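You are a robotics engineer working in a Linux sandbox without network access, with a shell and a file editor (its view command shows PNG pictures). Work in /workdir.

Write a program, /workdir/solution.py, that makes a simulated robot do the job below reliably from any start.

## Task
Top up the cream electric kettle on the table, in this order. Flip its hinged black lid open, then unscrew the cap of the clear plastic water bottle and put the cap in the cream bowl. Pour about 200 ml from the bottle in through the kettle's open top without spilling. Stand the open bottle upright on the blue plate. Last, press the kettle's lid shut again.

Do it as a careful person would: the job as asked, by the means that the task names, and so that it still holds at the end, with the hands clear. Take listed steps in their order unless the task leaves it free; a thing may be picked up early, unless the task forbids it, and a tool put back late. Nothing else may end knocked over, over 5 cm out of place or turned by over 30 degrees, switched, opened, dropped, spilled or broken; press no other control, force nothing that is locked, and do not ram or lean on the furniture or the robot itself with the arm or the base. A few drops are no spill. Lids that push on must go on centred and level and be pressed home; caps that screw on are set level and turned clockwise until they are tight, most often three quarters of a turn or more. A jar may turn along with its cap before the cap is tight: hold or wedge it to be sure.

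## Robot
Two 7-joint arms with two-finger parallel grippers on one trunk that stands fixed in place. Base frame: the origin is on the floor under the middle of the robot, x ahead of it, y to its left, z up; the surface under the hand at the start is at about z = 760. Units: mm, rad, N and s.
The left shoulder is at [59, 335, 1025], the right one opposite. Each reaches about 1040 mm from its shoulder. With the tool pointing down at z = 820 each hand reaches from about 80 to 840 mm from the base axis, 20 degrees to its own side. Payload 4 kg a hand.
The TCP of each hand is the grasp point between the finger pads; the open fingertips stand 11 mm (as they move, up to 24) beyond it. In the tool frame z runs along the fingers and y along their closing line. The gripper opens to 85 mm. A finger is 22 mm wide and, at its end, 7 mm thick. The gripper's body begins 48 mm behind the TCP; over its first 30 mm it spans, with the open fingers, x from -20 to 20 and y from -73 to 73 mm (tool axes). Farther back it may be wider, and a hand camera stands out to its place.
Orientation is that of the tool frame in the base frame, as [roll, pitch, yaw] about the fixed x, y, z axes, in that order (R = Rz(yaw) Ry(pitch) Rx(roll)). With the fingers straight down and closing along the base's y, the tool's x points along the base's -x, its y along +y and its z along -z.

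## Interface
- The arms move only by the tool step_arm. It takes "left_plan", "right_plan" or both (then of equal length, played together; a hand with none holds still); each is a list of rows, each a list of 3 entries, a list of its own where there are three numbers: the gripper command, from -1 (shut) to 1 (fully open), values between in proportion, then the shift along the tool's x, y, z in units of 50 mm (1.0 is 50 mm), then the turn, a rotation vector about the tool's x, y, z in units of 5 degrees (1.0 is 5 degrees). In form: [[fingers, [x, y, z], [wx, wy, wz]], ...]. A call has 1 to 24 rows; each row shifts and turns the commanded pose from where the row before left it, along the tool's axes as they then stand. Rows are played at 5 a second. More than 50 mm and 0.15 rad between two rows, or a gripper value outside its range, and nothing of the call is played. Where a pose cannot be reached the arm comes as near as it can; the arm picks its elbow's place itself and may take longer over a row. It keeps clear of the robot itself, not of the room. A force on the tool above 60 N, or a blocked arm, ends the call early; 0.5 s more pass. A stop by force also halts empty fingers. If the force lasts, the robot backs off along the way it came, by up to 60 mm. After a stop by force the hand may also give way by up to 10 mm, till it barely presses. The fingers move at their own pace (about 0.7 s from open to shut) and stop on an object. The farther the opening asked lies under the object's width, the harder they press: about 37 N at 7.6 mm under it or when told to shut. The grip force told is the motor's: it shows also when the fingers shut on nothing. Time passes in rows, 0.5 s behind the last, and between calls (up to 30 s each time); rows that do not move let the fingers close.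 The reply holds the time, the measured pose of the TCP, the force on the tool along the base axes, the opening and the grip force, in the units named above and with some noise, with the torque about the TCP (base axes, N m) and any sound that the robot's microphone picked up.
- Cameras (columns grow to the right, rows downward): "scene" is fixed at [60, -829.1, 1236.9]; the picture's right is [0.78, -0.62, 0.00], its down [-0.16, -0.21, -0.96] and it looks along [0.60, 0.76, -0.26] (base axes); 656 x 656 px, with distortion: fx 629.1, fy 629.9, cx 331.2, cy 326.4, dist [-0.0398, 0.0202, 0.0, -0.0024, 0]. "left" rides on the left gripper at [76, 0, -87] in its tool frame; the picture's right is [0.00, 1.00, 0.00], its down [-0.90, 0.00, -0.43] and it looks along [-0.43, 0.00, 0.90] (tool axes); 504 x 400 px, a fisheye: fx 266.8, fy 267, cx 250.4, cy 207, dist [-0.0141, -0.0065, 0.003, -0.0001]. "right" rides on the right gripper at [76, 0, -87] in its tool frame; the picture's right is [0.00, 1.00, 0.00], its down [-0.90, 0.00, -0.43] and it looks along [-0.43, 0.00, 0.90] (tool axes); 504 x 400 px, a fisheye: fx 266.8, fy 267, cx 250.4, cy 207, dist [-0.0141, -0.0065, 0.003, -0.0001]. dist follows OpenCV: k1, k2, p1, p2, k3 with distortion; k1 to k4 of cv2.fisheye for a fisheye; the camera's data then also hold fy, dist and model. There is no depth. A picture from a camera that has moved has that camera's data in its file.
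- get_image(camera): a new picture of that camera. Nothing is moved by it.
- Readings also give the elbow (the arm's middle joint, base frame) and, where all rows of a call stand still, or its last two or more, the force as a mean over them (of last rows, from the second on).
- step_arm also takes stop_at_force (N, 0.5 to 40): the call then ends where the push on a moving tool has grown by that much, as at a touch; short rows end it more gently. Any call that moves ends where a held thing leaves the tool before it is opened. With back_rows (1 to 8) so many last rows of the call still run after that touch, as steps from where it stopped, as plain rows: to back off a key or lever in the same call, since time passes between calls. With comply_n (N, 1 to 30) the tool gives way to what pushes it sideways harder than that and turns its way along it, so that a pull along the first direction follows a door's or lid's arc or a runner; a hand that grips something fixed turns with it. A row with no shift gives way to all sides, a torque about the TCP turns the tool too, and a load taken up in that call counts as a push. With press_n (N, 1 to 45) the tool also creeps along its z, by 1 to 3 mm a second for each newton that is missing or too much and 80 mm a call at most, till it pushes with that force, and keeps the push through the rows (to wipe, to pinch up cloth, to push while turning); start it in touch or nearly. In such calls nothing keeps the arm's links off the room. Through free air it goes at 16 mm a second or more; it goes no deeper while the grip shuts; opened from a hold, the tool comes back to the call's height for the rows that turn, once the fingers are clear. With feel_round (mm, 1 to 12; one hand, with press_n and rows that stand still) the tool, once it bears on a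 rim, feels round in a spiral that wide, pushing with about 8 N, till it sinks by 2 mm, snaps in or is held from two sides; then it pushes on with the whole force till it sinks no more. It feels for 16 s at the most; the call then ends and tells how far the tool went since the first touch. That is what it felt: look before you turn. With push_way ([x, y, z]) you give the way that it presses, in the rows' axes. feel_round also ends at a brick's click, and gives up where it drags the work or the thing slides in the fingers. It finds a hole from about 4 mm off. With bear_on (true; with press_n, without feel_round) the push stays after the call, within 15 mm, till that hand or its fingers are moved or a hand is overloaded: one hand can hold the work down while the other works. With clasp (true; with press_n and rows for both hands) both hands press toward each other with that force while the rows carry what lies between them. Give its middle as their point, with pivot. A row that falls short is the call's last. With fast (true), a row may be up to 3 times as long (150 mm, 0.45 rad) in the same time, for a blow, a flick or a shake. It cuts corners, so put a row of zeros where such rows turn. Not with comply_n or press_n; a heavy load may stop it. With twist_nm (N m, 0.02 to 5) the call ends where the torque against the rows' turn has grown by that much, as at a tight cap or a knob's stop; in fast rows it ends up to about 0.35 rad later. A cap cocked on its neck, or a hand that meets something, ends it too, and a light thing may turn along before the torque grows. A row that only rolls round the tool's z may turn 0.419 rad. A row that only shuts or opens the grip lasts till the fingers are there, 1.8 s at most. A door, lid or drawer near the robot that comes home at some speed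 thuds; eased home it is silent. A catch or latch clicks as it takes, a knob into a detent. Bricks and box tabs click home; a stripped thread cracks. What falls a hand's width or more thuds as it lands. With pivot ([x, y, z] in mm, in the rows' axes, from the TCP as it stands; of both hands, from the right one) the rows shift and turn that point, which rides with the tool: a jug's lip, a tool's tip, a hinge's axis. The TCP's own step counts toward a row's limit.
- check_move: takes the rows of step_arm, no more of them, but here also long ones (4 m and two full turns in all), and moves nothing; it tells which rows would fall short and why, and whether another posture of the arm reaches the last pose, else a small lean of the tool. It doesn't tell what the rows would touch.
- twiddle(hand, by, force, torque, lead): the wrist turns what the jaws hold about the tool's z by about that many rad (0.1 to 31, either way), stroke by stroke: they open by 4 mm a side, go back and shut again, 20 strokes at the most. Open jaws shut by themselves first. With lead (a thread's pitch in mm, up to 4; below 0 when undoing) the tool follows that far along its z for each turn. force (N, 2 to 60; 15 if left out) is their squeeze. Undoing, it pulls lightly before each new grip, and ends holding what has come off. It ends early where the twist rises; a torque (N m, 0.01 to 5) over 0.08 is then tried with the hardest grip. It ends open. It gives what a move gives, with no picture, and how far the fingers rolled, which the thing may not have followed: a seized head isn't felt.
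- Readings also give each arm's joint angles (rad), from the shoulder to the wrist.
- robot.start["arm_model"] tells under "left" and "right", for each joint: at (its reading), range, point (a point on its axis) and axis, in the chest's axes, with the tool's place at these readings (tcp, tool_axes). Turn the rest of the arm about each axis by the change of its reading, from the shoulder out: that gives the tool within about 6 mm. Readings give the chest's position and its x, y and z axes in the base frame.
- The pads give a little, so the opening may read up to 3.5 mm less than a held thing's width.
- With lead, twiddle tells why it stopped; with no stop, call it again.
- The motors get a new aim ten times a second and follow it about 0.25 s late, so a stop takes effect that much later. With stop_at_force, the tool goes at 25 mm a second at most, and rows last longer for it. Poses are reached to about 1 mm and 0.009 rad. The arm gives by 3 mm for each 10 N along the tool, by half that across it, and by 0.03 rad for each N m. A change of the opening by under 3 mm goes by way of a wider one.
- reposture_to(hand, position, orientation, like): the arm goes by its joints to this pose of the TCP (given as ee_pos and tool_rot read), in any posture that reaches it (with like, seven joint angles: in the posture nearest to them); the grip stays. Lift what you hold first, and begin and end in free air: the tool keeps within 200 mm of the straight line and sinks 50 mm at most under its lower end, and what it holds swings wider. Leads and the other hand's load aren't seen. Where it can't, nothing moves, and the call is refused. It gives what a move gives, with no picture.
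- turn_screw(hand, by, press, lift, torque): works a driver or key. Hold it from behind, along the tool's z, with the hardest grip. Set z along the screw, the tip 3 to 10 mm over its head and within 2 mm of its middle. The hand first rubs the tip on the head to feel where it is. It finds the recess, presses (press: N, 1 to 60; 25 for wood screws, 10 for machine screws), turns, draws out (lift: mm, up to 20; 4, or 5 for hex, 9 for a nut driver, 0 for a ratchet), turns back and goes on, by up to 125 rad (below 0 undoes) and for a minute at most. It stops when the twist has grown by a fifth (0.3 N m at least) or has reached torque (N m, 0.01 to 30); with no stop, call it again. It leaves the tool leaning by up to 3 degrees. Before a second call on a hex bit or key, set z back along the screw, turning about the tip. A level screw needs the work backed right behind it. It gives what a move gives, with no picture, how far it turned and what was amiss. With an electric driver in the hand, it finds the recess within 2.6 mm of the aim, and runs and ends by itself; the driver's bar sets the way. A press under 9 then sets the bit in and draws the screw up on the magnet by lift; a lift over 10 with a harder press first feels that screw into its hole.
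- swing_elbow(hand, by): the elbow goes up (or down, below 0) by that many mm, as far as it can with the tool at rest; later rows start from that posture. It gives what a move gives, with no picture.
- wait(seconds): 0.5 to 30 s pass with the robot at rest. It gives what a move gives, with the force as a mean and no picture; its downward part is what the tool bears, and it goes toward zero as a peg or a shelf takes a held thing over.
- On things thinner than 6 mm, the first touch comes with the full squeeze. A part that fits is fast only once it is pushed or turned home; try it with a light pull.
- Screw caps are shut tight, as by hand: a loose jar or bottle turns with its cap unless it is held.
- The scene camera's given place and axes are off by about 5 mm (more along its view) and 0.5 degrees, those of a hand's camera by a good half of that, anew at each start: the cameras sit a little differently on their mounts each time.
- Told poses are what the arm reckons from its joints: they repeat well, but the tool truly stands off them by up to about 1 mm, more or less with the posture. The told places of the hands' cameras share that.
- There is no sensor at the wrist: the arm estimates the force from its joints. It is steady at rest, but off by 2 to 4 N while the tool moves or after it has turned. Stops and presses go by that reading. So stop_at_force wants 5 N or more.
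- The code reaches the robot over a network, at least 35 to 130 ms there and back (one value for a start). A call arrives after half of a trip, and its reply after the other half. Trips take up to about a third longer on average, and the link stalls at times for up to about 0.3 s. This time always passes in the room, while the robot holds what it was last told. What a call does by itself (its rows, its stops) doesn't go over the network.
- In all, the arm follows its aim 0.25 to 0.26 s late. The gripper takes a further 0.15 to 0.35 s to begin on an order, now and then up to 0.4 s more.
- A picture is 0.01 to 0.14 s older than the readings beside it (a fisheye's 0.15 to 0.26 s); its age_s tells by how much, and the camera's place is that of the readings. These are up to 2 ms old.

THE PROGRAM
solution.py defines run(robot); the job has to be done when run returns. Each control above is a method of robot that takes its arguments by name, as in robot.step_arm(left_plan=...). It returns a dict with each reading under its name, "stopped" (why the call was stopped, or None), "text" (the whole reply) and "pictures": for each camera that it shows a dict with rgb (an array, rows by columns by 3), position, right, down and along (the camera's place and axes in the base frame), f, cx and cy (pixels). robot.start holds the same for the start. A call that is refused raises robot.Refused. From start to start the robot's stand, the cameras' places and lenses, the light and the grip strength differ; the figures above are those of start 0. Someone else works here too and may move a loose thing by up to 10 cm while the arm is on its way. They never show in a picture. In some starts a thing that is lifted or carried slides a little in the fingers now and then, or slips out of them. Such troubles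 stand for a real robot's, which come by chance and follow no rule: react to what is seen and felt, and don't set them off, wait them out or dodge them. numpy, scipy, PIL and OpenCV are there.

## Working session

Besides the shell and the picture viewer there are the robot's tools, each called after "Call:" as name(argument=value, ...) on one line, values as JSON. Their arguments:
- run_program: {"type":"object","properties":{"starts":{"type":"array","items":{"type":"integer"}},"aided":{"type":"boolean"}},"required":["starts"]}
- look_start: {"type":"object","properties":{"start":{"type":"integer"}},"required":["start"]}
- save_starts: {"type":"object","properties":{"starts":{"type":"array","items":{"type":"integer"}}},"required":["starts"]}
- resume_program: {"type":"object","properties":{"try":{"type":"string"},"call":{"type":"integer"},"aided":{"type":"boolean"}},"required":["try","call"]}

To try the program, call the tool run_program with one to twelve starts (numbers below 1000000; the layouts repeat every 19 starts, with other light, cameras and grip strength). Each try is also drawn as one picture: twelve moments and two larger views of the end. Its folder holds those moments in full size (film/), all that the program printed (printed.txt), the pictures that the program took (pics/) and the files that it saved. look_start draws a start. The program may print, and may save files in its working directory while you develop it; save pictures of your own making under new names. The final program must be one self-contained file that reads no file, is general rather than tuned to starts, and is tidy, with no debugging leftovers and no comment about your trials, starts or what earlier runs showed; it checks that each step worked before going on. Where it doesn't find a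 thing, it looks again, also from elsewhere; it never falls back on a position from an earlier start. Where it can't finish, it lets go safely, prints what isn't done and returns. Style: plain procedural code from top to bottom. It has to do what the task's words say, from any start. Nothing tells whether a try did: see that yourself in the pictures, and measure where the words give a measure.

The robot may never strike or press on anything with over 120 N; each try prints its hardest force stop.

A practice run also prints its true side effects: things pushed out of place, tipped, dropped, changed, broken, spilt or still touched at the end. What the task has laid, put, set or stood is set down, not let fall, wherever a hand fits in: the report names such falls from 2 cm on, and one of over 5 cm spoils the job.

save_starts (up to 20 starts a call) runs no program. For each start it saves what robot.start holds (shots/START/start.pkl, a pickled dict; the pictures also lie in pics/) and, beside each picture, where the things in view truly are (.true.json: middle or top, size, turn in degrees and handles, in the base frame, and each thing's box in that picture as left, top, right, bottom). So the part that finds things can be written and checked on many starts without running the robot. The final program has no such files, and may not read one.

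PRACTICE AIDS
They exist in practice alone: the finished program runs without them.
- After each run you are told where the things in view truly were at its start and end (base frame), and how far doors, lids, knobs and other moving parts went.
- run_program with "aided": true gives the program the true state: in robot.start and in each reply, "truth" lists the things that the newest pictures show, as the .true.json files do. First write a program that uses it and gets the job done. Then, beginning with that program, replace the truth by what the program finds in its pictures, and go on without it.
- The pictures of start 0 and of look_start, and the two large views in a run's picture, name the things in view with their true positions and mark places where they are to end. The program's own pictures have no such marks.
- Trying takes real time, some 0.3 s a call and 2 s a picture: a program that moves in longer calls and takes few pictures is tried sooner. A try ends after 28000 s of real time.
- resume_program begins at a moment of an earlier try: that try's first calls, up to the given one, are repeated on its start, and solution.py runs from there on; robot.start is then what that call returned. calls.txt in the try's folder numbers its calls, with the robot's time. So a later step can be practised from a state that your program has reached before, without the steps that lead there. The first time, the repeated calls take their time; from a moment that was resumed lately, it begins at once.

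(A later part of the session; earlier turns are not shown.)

```bash
cd /workdir; ls; ls dev runs; cat dev/sol.py
```

```text
dev
pics
runs
shots
solution.py
start0
dev:
G.npy
__pycache__
base.py
cal3.py
calib.py
calib2.py
cam.py
flow.py
mont.py
sol.py
t1.py

runs:
002_start0
003_start0
004_start0
005_start0
006_start0
"""Top up the kettle from the water bottle.

The left hand works the kettle's lid and holds, pours and stands the bottle.
The right hand unscrews the cap, lays it in the bowl and then keeps watch.
Lengths are in mm, angles in degrees, volumes in ml, all in the base frame.
"""
from types import SimpleNamespace

import cv2
import numpy as np
from scipy.ndimage import map_coordinates, maximum_filter
from scipy.optimize import brentq, least_squares
from scipy.spatial.transform import Rotation

X, Y, Z = np.eye(3)
TABLE = 760.0
POUR_ML = 200.0

# The kettle, measured from the middle of its foot; "back" is toward its handle.
RIM_HEIGHT, RIM_RADIUS, SPOUT_REACH = 196.0, 55.0, 74.0
HINGE_BACK, HINGE_HEIGHT = 62.0, 199.0
LID_RADIUS, LID_LENGTH, LID_OPEN = 58.0, 105.0, 82.0
KNOB_OUT, KNOB_UP, KNOB_WIDTH = 75.0, 23.0, 24.0

# The bottle: its inner radius over the height, its cap and the yellow ring under the cap.
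PROFILE_HEIGHT = [0, 4, 10, 125, 133, 140, 150, 170, 190, 195, 213]
PROFILE_RADIUS = [24, 29, 31.4, 31.4, 31, 29.8, 27, 20, 12.5, 10.8, 10.8]
BOTTLE_HEIGHT, BOTTLE_WIDTH, HOLD_HEIGHT = 213.0, 64.0, 118.0
CAP_RADIUS, CAP_HEIGHT, CAP_TOP = 16.0, 13.0, 216.0
RING_FOOT, RING_TOP = 197.5, 202.5

BOWL_RADIUS, BOWL_HEIGHT, BOWL_FLOOR = 75.0, 67.0, 8.0
PLATE_RADIUS, PLATE_HEIGHT, PLATE_FLOOR = 99.0, 19.0, 9.0

# The robot.
SHOULDER = {"left": np.array([59.0, 335.0, 1025.0]), "right": np.array([59.0, -335.0, 1025.0])}
LEAST_HEADING = {"left": -150.0, "right": -150.0}
WRIST_BEHIND, WRIST_REACH = 310.0, 712.0
TRAVEL_HEIGHT = TABLE + 370
CAMERA_PLACE = np.array([76.3, 0.0, -86.4])
CAMERA_AXES = np.array([[0, -0.90283, -0.43], [1, 0, 0], [0, -0.43, 0.90283]])
FINGERTIP_ROW, LENS_RADIUS = 243, 282
# Edges of one half of the open gripper as its own camera sees them, in the tool frame.
GRIPPER_EDGES = np.array([
    [[9.5, 41.0, 7.4], [-3.4, 40.7, 6.8]], [[-10.3, 42.5, 5.9], [-8.8, 41.9, -23.6]],
    [[19.2, 29.6, -49.0], [18.2, 22.4, -57.4]], [[12.1, 21.6, -56.0], [12.3, 18.5, -53.4]],
    [[13.4, 14.4, -50.1], [13.4, 8.9, -50.1]], [[13.4, 7.3, -50.2], [13.5, 2.2, -51.6]],
    [[20.2, 31.2, -64.5], [19.9, 37.2, -57.5]], [[-9.1, 60.1, -44.2], [-8.8, 58.3, -57.1]],
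    [[14.8, 68.1, -64.7], [14.5, 70.9, -45.1]], [[14.7, 70.6, -39.5], [14.7, 67.6, -36.6]],
    [[15.7, 65.3, -37.0], [15.5, 61.4, -37.9]], [[10.5, 62.9, -35.3], [10.5, 58.5, -33.7]],
    [[8.5, 55.1, -20.5], [9.2, 54.4, -8.2]]])

# The mouth's way during the pour: tilt, distance short of the kettle's middle, height over its rim.
POUR_TILT = [0, 30, 55, 72, 90]
POUR_SHORT = [150, 92, 28, 26, 26]
POUR_OVER = [35, 72, 80, 55, 36]
POUR_LAG_ML = 35.0


class Trouble(Exception):
    """A step that can't be finished."""


# ---------------------------------------------------------------- geometry

def turn(axis, degrees):
    return Rotation.from_rotvec(np.radians(degrees) * np.asarray(axis)).as_matrix()


def unit(vector):
    return vector / np.linalg.norm(vector, axis=-1, keepdims=True)


def toward(heading):
    return turn(Z, heading) @ X


def bearing(vector):
    return np.degrees(np.arctan2(vector[1], vector[0]))


def apart(a, b):
    return float(np.linalg.norm((a - b)[:2]))


def at_height(point, z):
    return np.array([point[0], point[1], z])


def off_line(point, a, b):
    """Level distance of a point from the stretch a to b."""
    share = np.clip((point - a)[:2] @ (b - a)[:2] / (apart(a, b) ** 2 + 1e-9), 0, 1)
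    return apart(point, a + share * (b - a))


def tool_axes(heading, pitch):
    """The tool pointing along a heading with its camera on top, then pitched down."""
    return turn(Z, heading) @ turn(Y, pitch) @ np.column_stack([Z, -Y, X])


def heading_and_pitch(hand, axes):
    heading = (bearing(axes[:, 1]) + 90 - LEAST_HEADING[hand]) % 360 + LEAST_HEADING[hand]
    return np.array([heading, np.degrees(np.arctan2(axes[:, 0] @ toward(heading), axes[2, 0])) % 360])


def wrist_distance(hand, position, axes):
    return np.linalg.norm(position - WRIST_BEHIND * axes[:, 2] - SHOULDER[hand])


def leaned(hand, position, axes):
    """The axes, leaned toward the shoulder just as far as the arm needs to reach the position."""
    hinge = unit(np.cross(position - SHOULDER[hand], Z))
    for lean in range(0, 40, 2):
        if wrist_distance(hand, position, turn(hinge, lean) @ axes) < WRIST_REACH:
            break
    return turn(hinge, lean) @ axes


def circle(centre, radius, axes=np.eye(3), count=48):
    angle = np.linspace(0, 2 * np.pi, count, endpoint=False)
    return centre + radius * (np.outer(np.cos(angle), axes[:, 0]) + np.outer(np.sin(angle), axes[:, 1]))


def kettle_foot(kettle):
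    return at_height(kettle, TABLE)


def lid_frame(kettle, angle):
    """The hinge and the lid's axes (back, across, up) of a kettle given as x, y, handle's heading."""
    hinge = at_height(kettle, TABLE + HINGE_HEIGHT) + HINGE_BACK * toward(kettle[2])
    return hinge, turn(Z, kettle[2]) @ turn(Y, angle)


def knob_pose(kettle, angle, standoff):
    """The tool's pose square to the lid, so far from the middle of its knob."""
    hinge, axes = lid_frame(kettle, angle)
    return hinge + axes @ [-KNOB_OUT, 0, KNOB_UP + standoff], tool_axes(kettle[2], 90 + angle)


# ---------------------------------------------------------------- water in the bottle

def bottle_slices():
    height = np.arange(0.5, BOTTLE_HEIGHT)
    return height, np.interp(height, PROFILE_HEIGHT, PROFILE_RADIUS)


def volume_upright(level):
    height, radius = bottle_slices()
    return np.sum(np.pi * radius ** 2 * np.clip(level - height + 0.5, 0, 1)) / 1000


def volume_kept(tilt):
    """What stays under the lip of the tilted bottle."""
    height, radius = bottle_slices()
    surface = (BOTTLE_HEIGHT - height) / np.tan(np.radians(tilt)) - PROFILE_RADIUS[-1]
    wet = np.clip(surface / radius, -1, 1)
    return np.sum(radius ** 2 * (np.arccos(-wet) + wet * np.sqrt(1 - wet ** 2))) / 1000


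def tilt_keeping(volume):
    return brentq(lambda tilt: volume_kept(tilt) - np.clip(volume, 30, 490), 45, 110)


# ---------------------------------------------------------------- pictures

def project(view, points):
    """Pixels of points in a hand camera's fisheye picture."""
    local = (points - view.position) @ view.axes
    aside = np.hypot(local[..., 0], local[..., 1]) + 1e-9
    angle = np.arctan2(aside, local[..., 2])
    bent = angle * (1 + sum(k * angle ** (2 * i + 2) for i, k in enumerate(view.dist)))
    return view.centre + view.focal * local[..., :2] * (bent / aside)[..., None]


def ray(view, pixel):
    flat = (np.asarray(pixel, float) - view.centre) / view.focal
    straight = cv2.fisheye.undistortPoints(flat.reshape(1, 1, 2), np.eye(3), view.dist)
    return view.axes @ unit(np.append(straight.ravel(), 1))


def in_sight(view, pixels):
    """Which pixels lie within the picture and clear of the hand's own fingers."""
    column, row = pixels[..., 0], pixels[..., 1]
    return ((column > 3) & (column < view.rgb.shape[1] - 4) & (row > 3) & (row < FINGERTIP_ROW)
            & (np.linalg.norm(pixels - view.centre, axis=-1) < LENS_RADIUS))


def sample(image, pixels):
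    return map_coordinates(image, [pixels[..., 1], pixels[..., 0]], order=1, mode="nearest")


def make_view(picture, mount):
    """A picture with its colour cast taken out and its camera's place put right by the mount's error."""
    rgb = cv2.GaussianBlur(picture["rgb"].astype(np.float32), (0, 0), 0.8)
    lit = rgb[:FINGERTIP_ROW][rgb[:FINGERTIP_ROW].mean(2) > 40]
    if len(lit):
        rgb = rgb / np.median(lit / lit.mean(1, keepdims=True), axis=0)
    tool = np.column_stack([picture["right"], picture["down"], picture["along"]]) @ CAMERA_AXES.T
    return SimpleNamespace(
        rgb=rgb, position=picture["position"] + tool @ mount[:3], axes=tool @ turn(mount[3:], 1) @ CAMERA_AXES,
        centre=np.array([picture["cx"], picture["cy"]]), focal=np.array([picture["f"], picture["fy"]]),
        dist=np.asarray(picture["dist"], float))


def darkness(view):
    return -np.log(view.rgb.max(2) + 8)


def yellowness(view):
    return (view.rgb[..., :2].min(2) - view.rgb[..., 2]) / (view.rgb[..., 0] + 20)


def blueness(view):
    return (view.rgb[..., 2] - view.rgb[..., 0]) / (view.rgb[..., 2] + 20)


def loop_edges(view, loops):
    """Pixels and outward normals along closed outlines."""
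    pixels, normals = [], []
    for loop in loops:
        points = project(view, loop)
        along = unit(np.roll(points, -1, 0) - np.roll(points, 1, 0))
        normal = along[:, ::-1] * [1, -1]
        pixels.append(points)
        normals.append(normal * np.sign(np.sum(normal * (points - points.mean(0)))))
    return np.concatenate(pixels), np.concatenate(normals)


def fit_edges(image, edges, guess, spread, reaches, contrast, usable):
    """Fit a model's outline to where the image falls off outward.

    edges(values) gives the outline's pixels and normals. Returns the values, the share of the
    usable outline that lies on an edge, and the share of the outline that is usable.
    """
    values = np.array(guess, float)
    for reach in reaches:
        pixels, normals = edges(values)
        steps = np.arange(-reach - 1, reach + 1.1, 0.5)
        profile = sample(image, pixels[:, None] + normals[:, None] * steps[:, None])
        fall, steps = profile[:, :-4] - profile[:, 4:], steps[2:-2]
        near_best = np.abs(steps - steps[fall.argmax(1)][:, None]) <= 1.5
        weight = np.clip(fall - 0.7 * fall.max(1, keepdims=True), 0, None) * near_best + 1e-9
        found = pixels + normals * (weight @ steps / weight.sum(1))[:, None]
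        seen = usable(pixels)
        good = seen & (fall.max(1) > contrast)

        def misses(trial):
            return np.r_[np.sum((edges(trial)[0] - found) * normals, 1) * good / 0.7, (trial - guess) / spread]

        values = least_squares(misses, values, loss="cauchy", f_scale=max(1.5, reach / 4)).x
    on_edge = good & (np.abs(misses(values)[:len(good)]) < 2.2)
    return values, on_edge.sum() / max(seen.sum(), 1), seen.mean()


def find_mount(picture):
    """How a hand camera sits on its mount, from where it sees its own open gripper."""
    view = make_view(picture, np.zeros(6))
    ends = np.concatenate([GRIPPER_EDGES, (GRIPPER_EDGES * [1, -1, 1])[:, ::-1]])
    along = np.repeat(ends[:, 1] - ends[:, 0], 6, axis=0)
    points = np.repeat(ends[:, 0], 6, axis=0) + along * np.tile(np.linspace(0, 1, 6), len(ends))[:, None]

    def edges(mount):
        view.position, view.axes = CAMERA_PLACE + mount[:3], turn(mount[3:], 1) @ CAMERA_AXES
        pixels = project(view, points)
        return pixels, unit(project(view, points + 0.01 * along) - pixels)[:, ::-1] * [-1, 1]

    mount, share, _ = fit_edges(darkness(view), edges, np.zeros(6), np.repeat([2.5, 0.3], 3), (22, 14, 7, 3, 2),
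                                0.1, lambda pixels: pixels[:, 1] < view.rgb.shape[0] - 2)
    return mount if share > 0.65 else None


def round_candidates(view, image, radius, z, contrast):
    """The likeliest middles of a level disc of that radius and height that stands out in the image."""
    step, count = 2.0, 32
    xs, ys = np.meshgrid(np.arange(200, 980, step), np.arange(-700, 700, step))
    pixels = project(view, np.stack([xs, ys, np.full_like(xs, z)], -1))
    flat = np.where(in_sight(view, pixels), sample(image, pixels), np.nan)
    score = np.zeros_like(flat)
    for way in circle(np.zeros(3), 1 / step, count=count)[:, 1::-1]:
        inside, outside = (np.roll(flat, -np.round(way * r).astype(int), (0, 1)) for r in (radius - 6, radius + 6))
        score += np.nan_to_num(np.clip((inside - outside) / contrast, -0.5, 1)) / count
    score = cv2.GaussianBlur(score, (0, 0), 1.5)
    peaks = np.argwhere((score == maximum_filter(score, 21)) & (score > 0.3))
    peaks = sorted(map(tuple, peaks), key=lambda peak: -score[peak])[:3]
    return [np.array([xs[peak], ys[peak], z]) for peak in peaks]


def find_dish(view, image, radius, height, contrast):
    """The middle of the foot of a round dish whose colour stands out in the image, or None."""
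    best, best_share = None, 0.6
    for guess in round_candidates(view, image, radius, TABLE + height, 2 * contrast):
        place, share, seen = fit_edges(
            image, lambda xy: loop_edges(view, [circle(at_height(xy, TABLE + height), radius)]),
            guess[:2], 20, (6, 3), contrast / 2, lambda pixels: in_sight(view, pixels))
        inner = project(view, circle(at_height(place, TABLE + height), 0.85 * radius))
        filled = np.mean(sample(image, inner)[in_sight(view, inner)] > contrast) if seen > 0.55 else 0
        if filled > 0.7 and share > best_share:
            best, best_share = at_height(place, TABLE), share
    return best


def find_bowl(view):
    return find_dish(view, np.minimum(yellowness(view), 0.3), BOWL_RADIUS, BOWL_HEIGHT, 0.05)


def find_plate(view):
    return find_dish(view, np.maximum(blueness(view), 0), PLATE_RADIUS, PLATE_HEIGHT, 0.15)


def kettle_loops(kettle, angle):
    """Outlines of the kettle's dark parts: the lid, and the handle or else the open top."""
    hinge, axes = lid_frame(kettle, angle)
    lid = circle(np.array([-HINGE_BACK, 0, 1]), LID_RADIUS)
    lid[:, 0] = np.maximum(lid[:, 0], -LID_LENGTH)
    if angle < 10:
        back = np.linspace(72, 108, 8)
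        other = np.column_stack([np.r_[back, back[::-1]], np.repeat([-12, 12], 8), np.full(16, RIM_HEIGHT - 28)])
    else:
        other = circle(RIM_HEIGHT * Z, RIM_RADIUS)
        spout = other[:, 0] < -0.82 * RIM_RADIUS
        other[spout, 0] = np.interp(np.abs(other[spout, 1]), [0, 8, 32], [-SPOUT_REACH, 3 - SPOUT_REACH, -45])
    return [hinge + lid @ axes.T, kettle_foot(kettle) + other @ turn(Z, kettle[2]).T]


def fit_kettle(view, guess, angle, parts=slice(None), spread=(10, 10, 8)):
    """The kettle near a guess, with its lid at that angle, and how well its outline fits."""
    kettle, share, seen = fit_edges(
        darkness(view), lambda trial: loop_edges(view, kettle_loops(trial, angle)[parts]),
        guess, np.array(spread), (9, 5, 2), 0.1, lambda pixels: in_sight(view, pixels))
    return kettle, share if seen > 0.55 else 0


def find_kettle(view, angle):
    """The kettle with its lid at that angle, as x, y and the heading of its handle, or None."""
    dark = darkness(view)

    def standing_out(kettle):
        pixels, normals = loop_edges(view, kettle_loops(kettle, angle))
        fall = sample(dark, pixels - 4 * normals) - sample(dark, pixels + 4 * normals)
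        return np.sum(np.clip(fall, -0.2, 0.6) * in_sight(view, pixels))

    best, best_share = None, 0.55
    for middle in round_candidates(view, dark, RIM_RADIUS + 1, TABLE + RIM_HEIGHT + 2, 0.5):
        guess = max((at_height(middle, heading) for heading in range(-90, 270, 4)), key=standing_out)
        kettle, share = fit_kettle(view, guess, angle)
        if share > best_share:
            best, best_share = kettle, share
    return best


def yellow_patches(view):
    """Middle pixel and outline of each patch of the cap's yellow, the largest first."""
    mask = cv2.morphologyEx((yellowness(view) > 0.36).astype(np.uint8), cv2.MORPH_CLOSE, np.ones((7, 7)))
    hulls = [cv2.convexHull(contour) for contour in cv2.findContours(mask, cv2.RETR_EXTERNAL, cv2.CHAIN_APPROX_NONE)[0]]
    patches = []
    for hull in sorted(hulls, key=cv2.contourArea, reverse=True)[:4]:
        moments = cv2.moments(hull)
        if moments["m00"] > 30:
            patches.append((np.array([moments["m10"], moments["m01"]]) / moments["m00"], hull[:, 0]))
    return patches


def fit_yellow(view, middle, height, spread, axes=np.eye(3)):
    """The middle of the cap or its ring near a guess, and how well its outline fits."""
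    rims = np.concatenate([circle(axes[:, 2] * side * height / 2, CAP_RADIUS, axes) for side in (-1, 1)])
    pixels = project(view, middle + rims).astype(np.float32)
    corners = cv2.convexHull(pixels, returnPoints=False).ravel()
    corners = np.append(corners, corners[0])
    length = np.r_[0, np.cumsum(np.linalg.norm(np.diff(pixels[corners], axis=0), axis=1))]
    stops = np.linspace(0, length[-1], 64, endpoint=False)
    loop = np.column_stack([np.interp(stops, length, rims[corners, i]) for i in range(3)])
    middle, share, seen = fit_edges(
        view.rgb[..., :2].min(2) - view.rgb[..., 2], lambda trial: loop_edges(view, [trial + loop]),
        middle, np.array(spread), (6, 3, 2), 6, lambda pixels: in_sight(view, pixels))
    return middle, share if seen > 0.6 else 0


def place_by_width(view, pixel, hull):
    """Where a patch lies if it is as wide as the cap."""
    left, right = (ray(view, [column, pixel[1]]) for column in (hull[:, 0].min() - 0.5, hull[:, 0].max() + 0.5))
    return view.position + ray(view, pixel) * 2 * CAP_RADIUS / np.linalg.norm(left - right)


def find_yellow(view, z, height, slack):
    """Middles of cap-sized yellow things, that high, which lie at about the level z."""
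    found = []
    for pixel, hull in yellow_patches(view):
        guess, way = place_by_width(view, pixel, hull), ray(view, pixel)
        if abs(guess[2] - z) > slack + 0.25 * abs(view.position[2] - z):
            continue
        if way[2] < -0.3:
            guess = view.position + way * (z - view.position[2]) / way[2]
        middle, share = fit_yellow(view, at_height(guess, z), height, (15, 15, 0.5))
        if share > 0.5:
            found.append(middle)
    return found


def find_bottle(view):
    """The middle of the foot of the capped bottle, or None."""
    found = find_yellow(view, TABLE + (RING_FOOT + CAP_TOP) / 2, CAP_TOP - RING_FOOT, 10)
    return at_height(found[0], TABLE) if found else None


def find_held_bottle(view, position, axes):
    """The foot and the axes (across, across, up) of the open bottle in the hand, from its ring; or None."""
    upright = axes[:, [1, 2, 0]]
    expected = position + axes[:, 0] * ((RING_FOOT + RING_TOP) / 2 - HOLD_HEIGHT)
    for pixel, hull in yellow_patches(view):
        guess = place_by_width(view, pixel, hull)
        if np.linalg.norm(guess - expected) < 45:
            ring, share = fit_yellow(view, guess, RING_TOP - RING_FOOT, (10, 10, 10), upright)
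            if share > 0.4:
                return ring
    return None


def water_level(view, foot, up):
    """The height of the water in the upright bottle, from where its far wall turns bluish; or None."""
    away = unit(np.cross(up, np.cross(foot - view.position, up)))
    height, angle = np.meshgrid(np.arange(175, 45, -0.5), np.radians(np.arange(-30, 31, 3)), indexing="ij")
    radius = np.interp(height, PROFILE_HEIGHT, PROFILE_RADIUS)[..., None]
    wall = (foot + height[..., None] * up
            + radius * (np.cos(angle)[..., None] * away + np.sin(angle)[..., None] * np.cross(up, away)))
    tint = np.median(sample(np.clip(blueness(view), -0.1, 0.15), project(view, wall)), axis=1)
    span = 14
    rise = [np.mean(tint[i:i + span]) - np.median(tint[i - span:i]) for i in range(span, len(tint) - span)]
    best = int(np.argmax(rise))
    return height[best + span, 0] if rise[best] > 0.02 else None
```

```bash
cd /workdir; cat dev/base.py; cat dev/t1.py; cat dev/mont.py; cat solution.py
```

```text
import numpy as np, cv2, pickle, time
from scipy.spatial.transform import Rotation as Rot
np.set_printoptions(precision=3,suppress=True,linewidth=200)
X,Y,Z=np.eye(3)
S={}
def rot(axis,deg): return Rot.from_rotvec(np.asarray(axis,float)*np.radians(deg)).as_matrix()
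def unit(v): v=np.asarray(v,float); return v/np.linalg.norm(v)
def frame(z,xh):
    z=unit(z); y=unit(np.cross(z,xh)); return np.column_stack([np.cross(y,z),y,z])
def side(az,pitch): # tool pointing along azimuth, pitched down, camera up
    return rot(Z,az)@rot(Y,pitch)@frame(X,Z)
def init(robot):
    S['robot']=robot; S['r']=robot.start; S['grip']={h:(-1.0 if robot.start[h+'_grip_force']>5 else gapcmd(robot.start[h+'_finger_gap'])) for h in('left','right')}
def pose(h,r=None):
    r=r or S['r']; return np.array(r[h+'_ee_pos'],float),Rot.from_euler('xyz',r[h+'_tool_rot']).as_matrix()
def call(name,**k):
    r=getattr(S['robot'],name)(**k)
    if 'left_ee_pos' in r: S['r']=r
    return r
def rows_for(p,R,path,g,mm=45,deg=8):
    rows=[]
    for q,Q in path:
        q=np.asarray(q,float)
        w=Rot.from_matrix(R.T@Q).as_rotvec()
        n=max(1,int(np.ceil(max(np.linalg.norm(q-p)/mm,np.degrees(np.linalg.norm(w))/deg))))
        d=(q-p)/n
        for i in range(n):
            Ri=R@Rot.from_rotvec(w*i/n).as_matrix()
            rows.append([g,(Ri.T@d/50).tolist(),(np.degrees(w/n)/5).tolist()])
        p,R=q,Q
    return rows
def follow(h,path,mm=45,deg=8,**k):
    p,R=pose(h); rows=rows_for(p,R,path,S['grip'][h],mm,deg)
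    for i in range(0,len(rows),24):
        r=call('step_arm',**{h+'_plan':rows[i:i+24]},**k)
        if r['stopped']: break
    p,R=pose(h)
    print('%s t=%.1f'%(h,r['t']),'pos',p,'err',p-path[-1][0],'ang %.2f'%np.degrees(Rot.from_matrix(R.T@path[-1][1]).magnitude()),'F',r[h+'_wrist_force'],'T',r[h+'_wrist_torque'],'gap',r[h+'_finger_gap'],r[h+'_grip_force'],'q',r[h+'_joint angles'],r['stopped'],extra(r))
    return r
def extra(r):
    return [l for l in r['text'].split('\n') if not l.startswith(('left_','right_','t:','chest','left joints','right joints'))]
def move(h,p,R=None,**k): return follow(h,[(np.asarray(p,float),pose(h)[1] if R is None else R)],**k)
def grip(h,g,n=1):
    S['grip'][h]=g
    r=call('step_arm',**{h+'_plan':[[g,[0,0,0],[0,0,0]]]*n})
    print(h,'grip',g,'gap',r[h+'_finger_gap'],r[h+'_grip_force'],'F',r[h+'_wrist_force'],r['stopped'],extra(r)); return r
def gapcmd(mm): return float(np.clip(mm/42.5-1,-1,1))
def shot(cam,name=None,w=True):
    if w and cam!='scene': call('wait',seconds=0.5)
    r=S['robot'].get_image(camera=cam); p=r['pictures'][cam]
    if name:
        pickle.dump(dict(pic=p,truth=r.get('truth'),r={k:v for k,v in S['r'].items() if k not in('pictures',)}),open(name+'.pkl','wb'))
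    S['truth']=r.get('truth')
    return p
def truth(name,r=None):
    for t in (r or S['robot'].start)['truth']:
        if t['name']==name: return t
# kinematics
def fk(m,q,chest=np.array([0,0,1024.7])):
    R=np.eye(3);t=np.zeros(3);pts=[];axs=[]
    for i in range(7):
        a=np.array(m['axis'][i]);p=np.array(m['point'][i])
        pts.append(R@p+t+chest);axs.append(R@a)
        Ri=Rot.from_rotvec(a/np.linalg.norm(a)*(q[i]-m['at'][i])).as_matrix()
        t=t+R@(p-Ri@p);R=R@Ri
    return R@np.array(m['tcp'])+t+chest,R@np.array(m['tool_axes']).T,np.array(pts),np.array(axs)
def ik(m,p,Q,q0,it=60):
    q=np.array(q0,float);lo,hi=np.array(m['range']).T
    for _ in range(it):
        t,R,pts,ax=fk(m,q)
        e=np.r_[(p-t)/300,Rot.from_matrix(Q@R.T).as_rotvec()]
        if np.linalg.norm(e)<1e-3:break
        J=np.vstack([np.cross(ax,t-pts).T/300,ax.T])
        dq=J.T@np.linalg.solve(J@J.T+1e-3*np.eye(6),e)
        q=np.clip(q+dq*min(1,0.3/np.abs(dq).max()),lo,hi)
    return q,np.linalg.norm(e)
import sys,time; sys.path.insert(0,'/workdir/dev')
from sol import *; import pickle
from mont import mont
np.set_printoptions(precision=1,suppress=True,linewidth=200)
def L(f): return pickle.load(open(f,'rb'))
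s=L('shots/0/start.pkl'); M={h:find_mount(s['pictures'][h]) for h in('left','right')}; print(M)
import glob
for f in sorted(glob.glob('runs/00[356]_start0/[lr]_*.pkl')):
    d=L(f); h='left' if '/l_' in f else 'right'; v=make_view(d['pic'],M[h]); t=time.time()
    o=dict(k0=find_kettle(v,0),k82=find_kettle(v,82),bowl=find_bowl(v),plate=find_plate(v),bottle=find_bottle(v))
    if h=='left' and '006' in f:
        p=np.array(d['r']['left_ee_pos']);R=Rotation.from_euler('xyz',d['r']['left_tool_rot']).as_matrix()
        r=find_held_bottle(v,p,R); o['ring']=None if r is None else R.T@(r-p)
        if R[2,0]>0.99: o['lev']=water_level(v,p-114.5*R[:,0],R[:,0])
    print(f[5:],{k:x for k,x in o.items() if x is not None},'%.1fs'%(time.time()-t))
import sys,cv2,numpy as np,pickle,glob,os
def load(f):
    if f.endswith('.pkl'): return pickle.load(open(f,'rb'))['pic']['rgb'][:,:,::-1].copy()
    return cv2.imread(f)
def mont(ims,cols,out='/workdir/pics/z.png',scale=1):
    ims=[cv2.resize(i,None,fx=scale,fy=scale,interpolation=cv2.INTER_CUBIC) if scale!=1 else i for i in ims]
    h=max(i.shape[0] for i in ims);w=max(i.shape[1] for i in ims)
    rows=(len(ims)+cols-1)//cols
    M=np.zeros((rows*h,cols*w,3),np.uint8)
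    for k,i in enumerate(ims): M[k//cols*h:k//cols*h+i.shape[0],k%cols*w:k%cols*w+i.shape[1]]=i
    cv2.imwrite(out,M)
if __name__=='__main__':
    cols=int(sys.argv[1]);scale=float(sys.argv[2]);ims=[]
    for f in sys.argv[3:]:
        i=load(f);cv2.putText(i,os.path.basename(f)[:-4],(5,15),0,0.5,(0,255,255),1);ims.append(i)
    mont(ims,cols,scale=scale)
import sys; sys.path.insert(0,'/workdir/dev')
from base import *
def weigh(h,s=4):
    r=call('wait',seconds=s); print('   weigh t=%.1f'%r['t'],r[h+'_mean force'],r[h+'_wrist_torque'],extra(r)); return r[h+'_mean force']
def run(robot):
    init(robot)
    W=np.array(truth('cereal bowl')['centre'])
    p,R=pose('right'); move('right',p+[0,0,40],mm=15); shot('right','r_up')
    move('right',[W[0],W[1],1000]); move('right',[W[0],W[1],820]); shot('right','r_bowl')
    move('right',[W[0],W[1],780],mm=4,stop_at_force=6); shot('right','r_bowl2')
    grip('right',gapcmd(42)); move('right',[W[0],W[1],950]); shot('right','r_bowl3'); print([t for t in S['truth'] if t['name']=='lid'])
    move('right',[450,-330,1100],side(55,20)@rot(Z,180))
    # regrip higher
    grip('left',1); p,R=pose('left'); move('left',p+[0,0,13]); move('left',[590,-120,875],side(-30,0)); weigh('left'); grip('left',-1,2); weigh('left'); shot('left','l_g')
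    move('left',[590,-120,900],mm=10); weigh('left'); shot('left','l_up')
    L=973-875.; O=np.array([620,134,956.])
    def at(m,t):
        Q=rot(X,-t); return (m-Q@Z*L,Q@side(0,0))
    m0=O+[0,-140,70]
    follow('left',[at(m0,0)],mm=15,deg=4); weigh('left'); shot('left','l_t0'); shot('right','r_t0'); shot('scene','s_t0')
    m1=O+[0,-25,52]
    follow('left',[at(m0+(m1+[0,0,15]-m0)*t/60,t) for t in range(3,61,3)],deg=4); weigh('left'); shot('left','l_t60'); shot('right','r_t60');shot('scene','s_t60')
    follow('left',[at(m1,68)],deg=2); weigh('left'); shot('left','l_t68');shot('scene','s_t68')
    for t in [72,74,76,78,80,82,84,85,86]:
        follow('left',[at(m1,t)],deg=1); shot('left','l_t%d'%t,False); weigh('left',3); weigh('left',3); weigh('left',4); 
    shot('right','r_t86');shot('scene','s_t86'); shot('left','l_t86b')
    follow('left',[at(m1,68)],deg=3); weigh('left'); shot('left','l_u68')
    follow('left',[at(m0+(m1+[0,0,15]-m0)*t/60,t) for t in range(60,-1,-3)],deg=4); weigh('left'); shot('left','l_u0'); shot('right','r_u0'); shot('scene','s_u0')
```

```bash
cd /workdir; python3 dev/t1.py; ls runs/*; cat runs/005_start0/calls.txt | head -100
```

```text
{'left': array([-3.1, -1.3,  5.5,  0. ,  0.1, -0.4]), 'right': array([ 0.7, -0.3, -0.1, -0.1,  0. , -0.4])}
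003_start0/l_k110.pkl {'k0': array([620. , 130.8,  89.8])} 7.6s
003_start0/l_k14.pkl {'k0': array([620.1, 131.4,  90. ])} 1.7s
003_start0/l_k50.pkl {'k0': array([619.8, 130.8,  89.8])} 1.8s
003_start0/l_kg.pkl {'k0': array([620.5, 131. ,  90. ])} 4.4s
003_start0/l_open.pkl {} 4.3s
003_start0/l_open2.pkl {} 3.1s
003_start0/l_over.pkl {'k0': array([619.3, 130.3,  86. ]), 'bowl': array([ 491.5, -310.7,  760. ]), 'plate': array([ 713.8, -337.1,  760. ]), 'bottle': array([ 591.6, -123.8,  760. ])} 4.6s
003_start0/r_over.pkl {'bowl': array([ 489.9, -304.5,  760. ]), 'plate': array([ 707.9, -332.4,  760. ]), 'bottle': array([ 596.7, -113.9,  760. ])} 2.6s
005_start0/l_b0.pkl {'bowl': array([ 493.1, -305.8,  760. ]), 'plate': array([ 710.9, -331.9,  760. ]), 'bottle': array([ 595.5, -123. ,  760. ])} 2.0s
005_start0/l_b1.pkl {'bowl': array([ 495.1, -308.5,  760. ]), 'plate': array([ 710.4, -331.6,  760. ]), 'bottle': array([ 606.5, -128.9,  760. ])} 1.5s
005_start0/l_b2.pkl {} 1.6s
005_start0/l_b3.pkl {} 2.1s
005_start0/l_c5.pkl {} 1.7s
005_start0/l_c6.pkl {} 1.6s
005_start0/r_c0.pkl {'bowl': array([ 490.1, -304.6,  760. ]), 'plate': array([ 708.4, -331.5,  760. ]), 'bottle': array([ 593.3, -120.4,  760. ])} 2.3s
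005_start0/r_c1.pkl {'bottle': array([ 589.9, -123.5,  760. ])} 2.3s
005_start0/r_c2.pkl {'bowl': array([ 490.6, -304.3,  760. ]), 'plate': array([ 711.6, -329.8,  760. ]), 'bottle': array([ 587.2, -120. ,  760. ])} 2.1s
005_start0/r_c3.pkl {'bottle': array([ 590.2, -118.2,  760. ])} 3.4s
005_start0/r_c5.pkl {} 1.3s
005_start0/r_c6.pkl {'bowl': array([ 490.3, -304.4,  760. ])} 2.3s
006_start0/l_g.pkl {'ring': array([102.7,  -0.5,  81.2]), 'lev': np.float64(139.5)} 1.4s
006_start0/l_t0.pkl {'ring': array([85.6,  0.4,  4.8]), 'lev': np.float64(140.0)} 1.9s
006_start0/l_t60.pkl {'ring': array([104. ,  -0. ,  86.9])} 2.2s
006_start0/l_t68.pkl {'ring': array([85.3,  0.4,  6.5])} 1.7s
006_start0/l_t72.pkl {'ring': array([103.2,  -1.9,  85.1])} 1.6s
006_start0/l_t74.pkl {'ring': array([85.8,  0.8,  8.7])} 2.0s
006_start0/l_t76.pkl {'ring': array([86.6,  1.6, 11.4])} 2.2s
006_start0/l_t78.pkl {'ring': array([102.6,  -1.2,  82.7])} 2.0s
006_start0/l_t80.pkl {'ring': array([102.7,  -0.6,  82.8])} 2.0s
006_start0/l_t82.pkl {'ring': array([102. ,  -0.4,  81.5])} 2.0s
006_start0/l_t84.pkl {'ring': array([101.8,   0. ,  81.1])} 2.1s
006_start0/l_t85.pkl {'ring': array([86.4,  0.6, 10.3])} 2.3s
006_start0/l_t86.pkl {'ring': array([102.6,   0.6,  82.4])} 1.9s
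006_start0/l_t86b.pkl {'ring': array([102.4,   0.9,  81.9])} 1.8s
006_start0/l_u0.pkl {'ring': array([85.6,  0.6,  3.5]), 'lev': np.float64(79.5)} 2.0s
006_start0/l_u68.pkl {'ring': array([103.2,  -0.8,  85.8])} 1.7s
006_start0/l_up.pkl {'ring': array([85.5,  0.3,  4.5]), 'lev': np.float64(140.0)} 1.2s
006_start0/r_bowl.pkl {} 1.0s
006_start0/r_bowl2.pkl {} 1.7s
006_start0/r_bowl3.pkl {'bowl': array([ 490.3, -302.5,  760. ])} 1.7s
006_start0/r_t0.pkl {'k0': array([617. , 105.4, 180.9]), 'k82': array([620.9, 127.8,  90.4])} 3.3s
006_start0/r_t60.pkl {'k0': array([685.4, 651.6, -11.6])} 3.4s
006_start0/r_t86.pkl {} 3.0s
006_start0/r_u0.pkl {'k0': array([617.3, 102.5, 227.8]), 'k82': array([620.2, 126.7,  90.4])} 3.1s
006_start0/r_up.pkl {'bowl': array([ 490.3, -304.6,  760. ]), 'plate': array([ 708.5, -331.6,  760. ])} 2.6s
runs/002_start0:
calls.txt
film
film.png
pics
printed.txt
solution.py

runs/003_start0:
calls.txt
film
film.png
l_k110.pkl
l_k14.pkl
l_k50.pkl
l_kg.pkl
l_open.pkl
l_open2.pkl
l_over.pkl
pics
printed.txt
r_over.pkl
s_k14.pkl
s_kg.pkl
s_open2.pkl
solution.py

runs/004_start0:
calls.txt
film
film.png
l_b0.pkl
l_b1.pkl
l_b2.pkl
l_b3.pkl
l_c5.pkl
l_c6.pkl
pics
printed.txt
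r_c0.pkl
r_c1.pkl
r_c2.pkl
r_c3.pkl
r_c5.pkl
r_c6.pkl
s_b1.pkl
s_c5.pkl
s_c6.pkl
solution.py

runs/005_start0:
calls.txt
film
film.png
l_b0.pkl
l_b1.pkl
l_b2.pkl
l_b3.pkl
l_c5.pkl
l_c6.pkl
pics
printed.txt
r_c0.pkl
r_c1.pkl
r_c2.pkl
r_c3.pkl
r_c5.pkl
r_c6.pkl
s_b1.pkl
s_c5.pkl
s_c6.pkl
solution.py

runs/006_start0:
calls.txt
film
film.png
l_g.pkl
l_t0.pkl
l_t60.pkl
l_t68.pkl
l_t72.pkl
l_t74.pkl
l_t76.pkl
l_t78.pkl
l_t80.pkl
l_t82.pkl
l_t84.pkl
l_t85.pkl
l_t86.pkl
l_t86b.pkl
l_u0.pkl
l_u68.pkl
l_up.pkl
pics
printed.txt
r_bowl.pkl
r_bowl2.pkl
r_bowl3.pkl
r_t0.pkl
r_t60.pkl
r_t86.pkl
r_u0.pkl
r_up.pkl
s_t0.pkl
s_t60.pkl
s_t68.pkl
s_t86.pkl
s_u0.pkl
solution.py
1 1.6 s step_arm
2 2.7 s wait
3 2.8 s get_image
4 5.5 s step_arm
5 5.7 s get_image
6 8.8 s step_arm
7 8.9 s get_image
8 10.3 s step_arm
9 11.3 s step_arm
10 11.4 s get_image
11 12.8 s step_arm
12 12.8 s get_image
13 12.9 s get_image
14 14.6 s step_arm
15 14.6 s get_image
16 14.9 s get_image
17 15.7 s step_arm
18 16.5 s step_arm
19 17.3 s step_arm
20 18.1 s step_arm
21 19.0 s step_arm
22 19.0 s get_image
23 20.1 s step_arm
24 21.1 s step_arm
25 22.7 s step_arm
26 24.1 s step_arm
27 24.2 s get_image
28 25.6 s step_arm
29 27.0 s step_arm
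30 28.4 s step_arm
31 29.5 s step_arm
32 30.5 s step_arm
33 30.6 s get_image
34 30.7 s get_image
35 33.1 s step_arm
36 34.1 s step_arm
37 34.2 s get_image
38 34.3 s get_image
39 39.9 s wait
40 40.0 s get_image
41 45.4 s step_arm
42 46.4 s step_arm
43 47.8 s step_arm
44 51.8 s step_arm
45 52.9 s wait
46 53.0 s get_image
47 54.7 s step_arm
48 55.8 s wait
49 55.8 s get_image
50 55.9 s get_image
51 57.8 s step_arm
52 58.8 s wait
53 58.9 s get_image
54 61.0 s step_arm
55 62.1 s wait
56 62.1 s get_image
57 64.3 s step_arm
58 65.4 s wait
59 65.4 s get_image
60 69.2 s step_arm
61 70.3 s wait
62 70.3 s get_image
63 73.3 s step_arm
64 74.4 s wait
65 74.5 s get_image
66 77.5 s step_arm
67 78.5 s wait
68 78.6 s get_image
69 80.0 s step_arm
70 80.9 s step_arm
71 82.1 s step_arm
72 83.2 s wait
73 83.3 s get_image
74 84.4 s wait
75 84.5 s get_image
76 84.5 s get_image
77 113.2 s twiddle
78 114.3 s wait
79 114.4 s get_image
80 115.5 s wait
81 115.6 s get_image
82 115.7 s get_image
```

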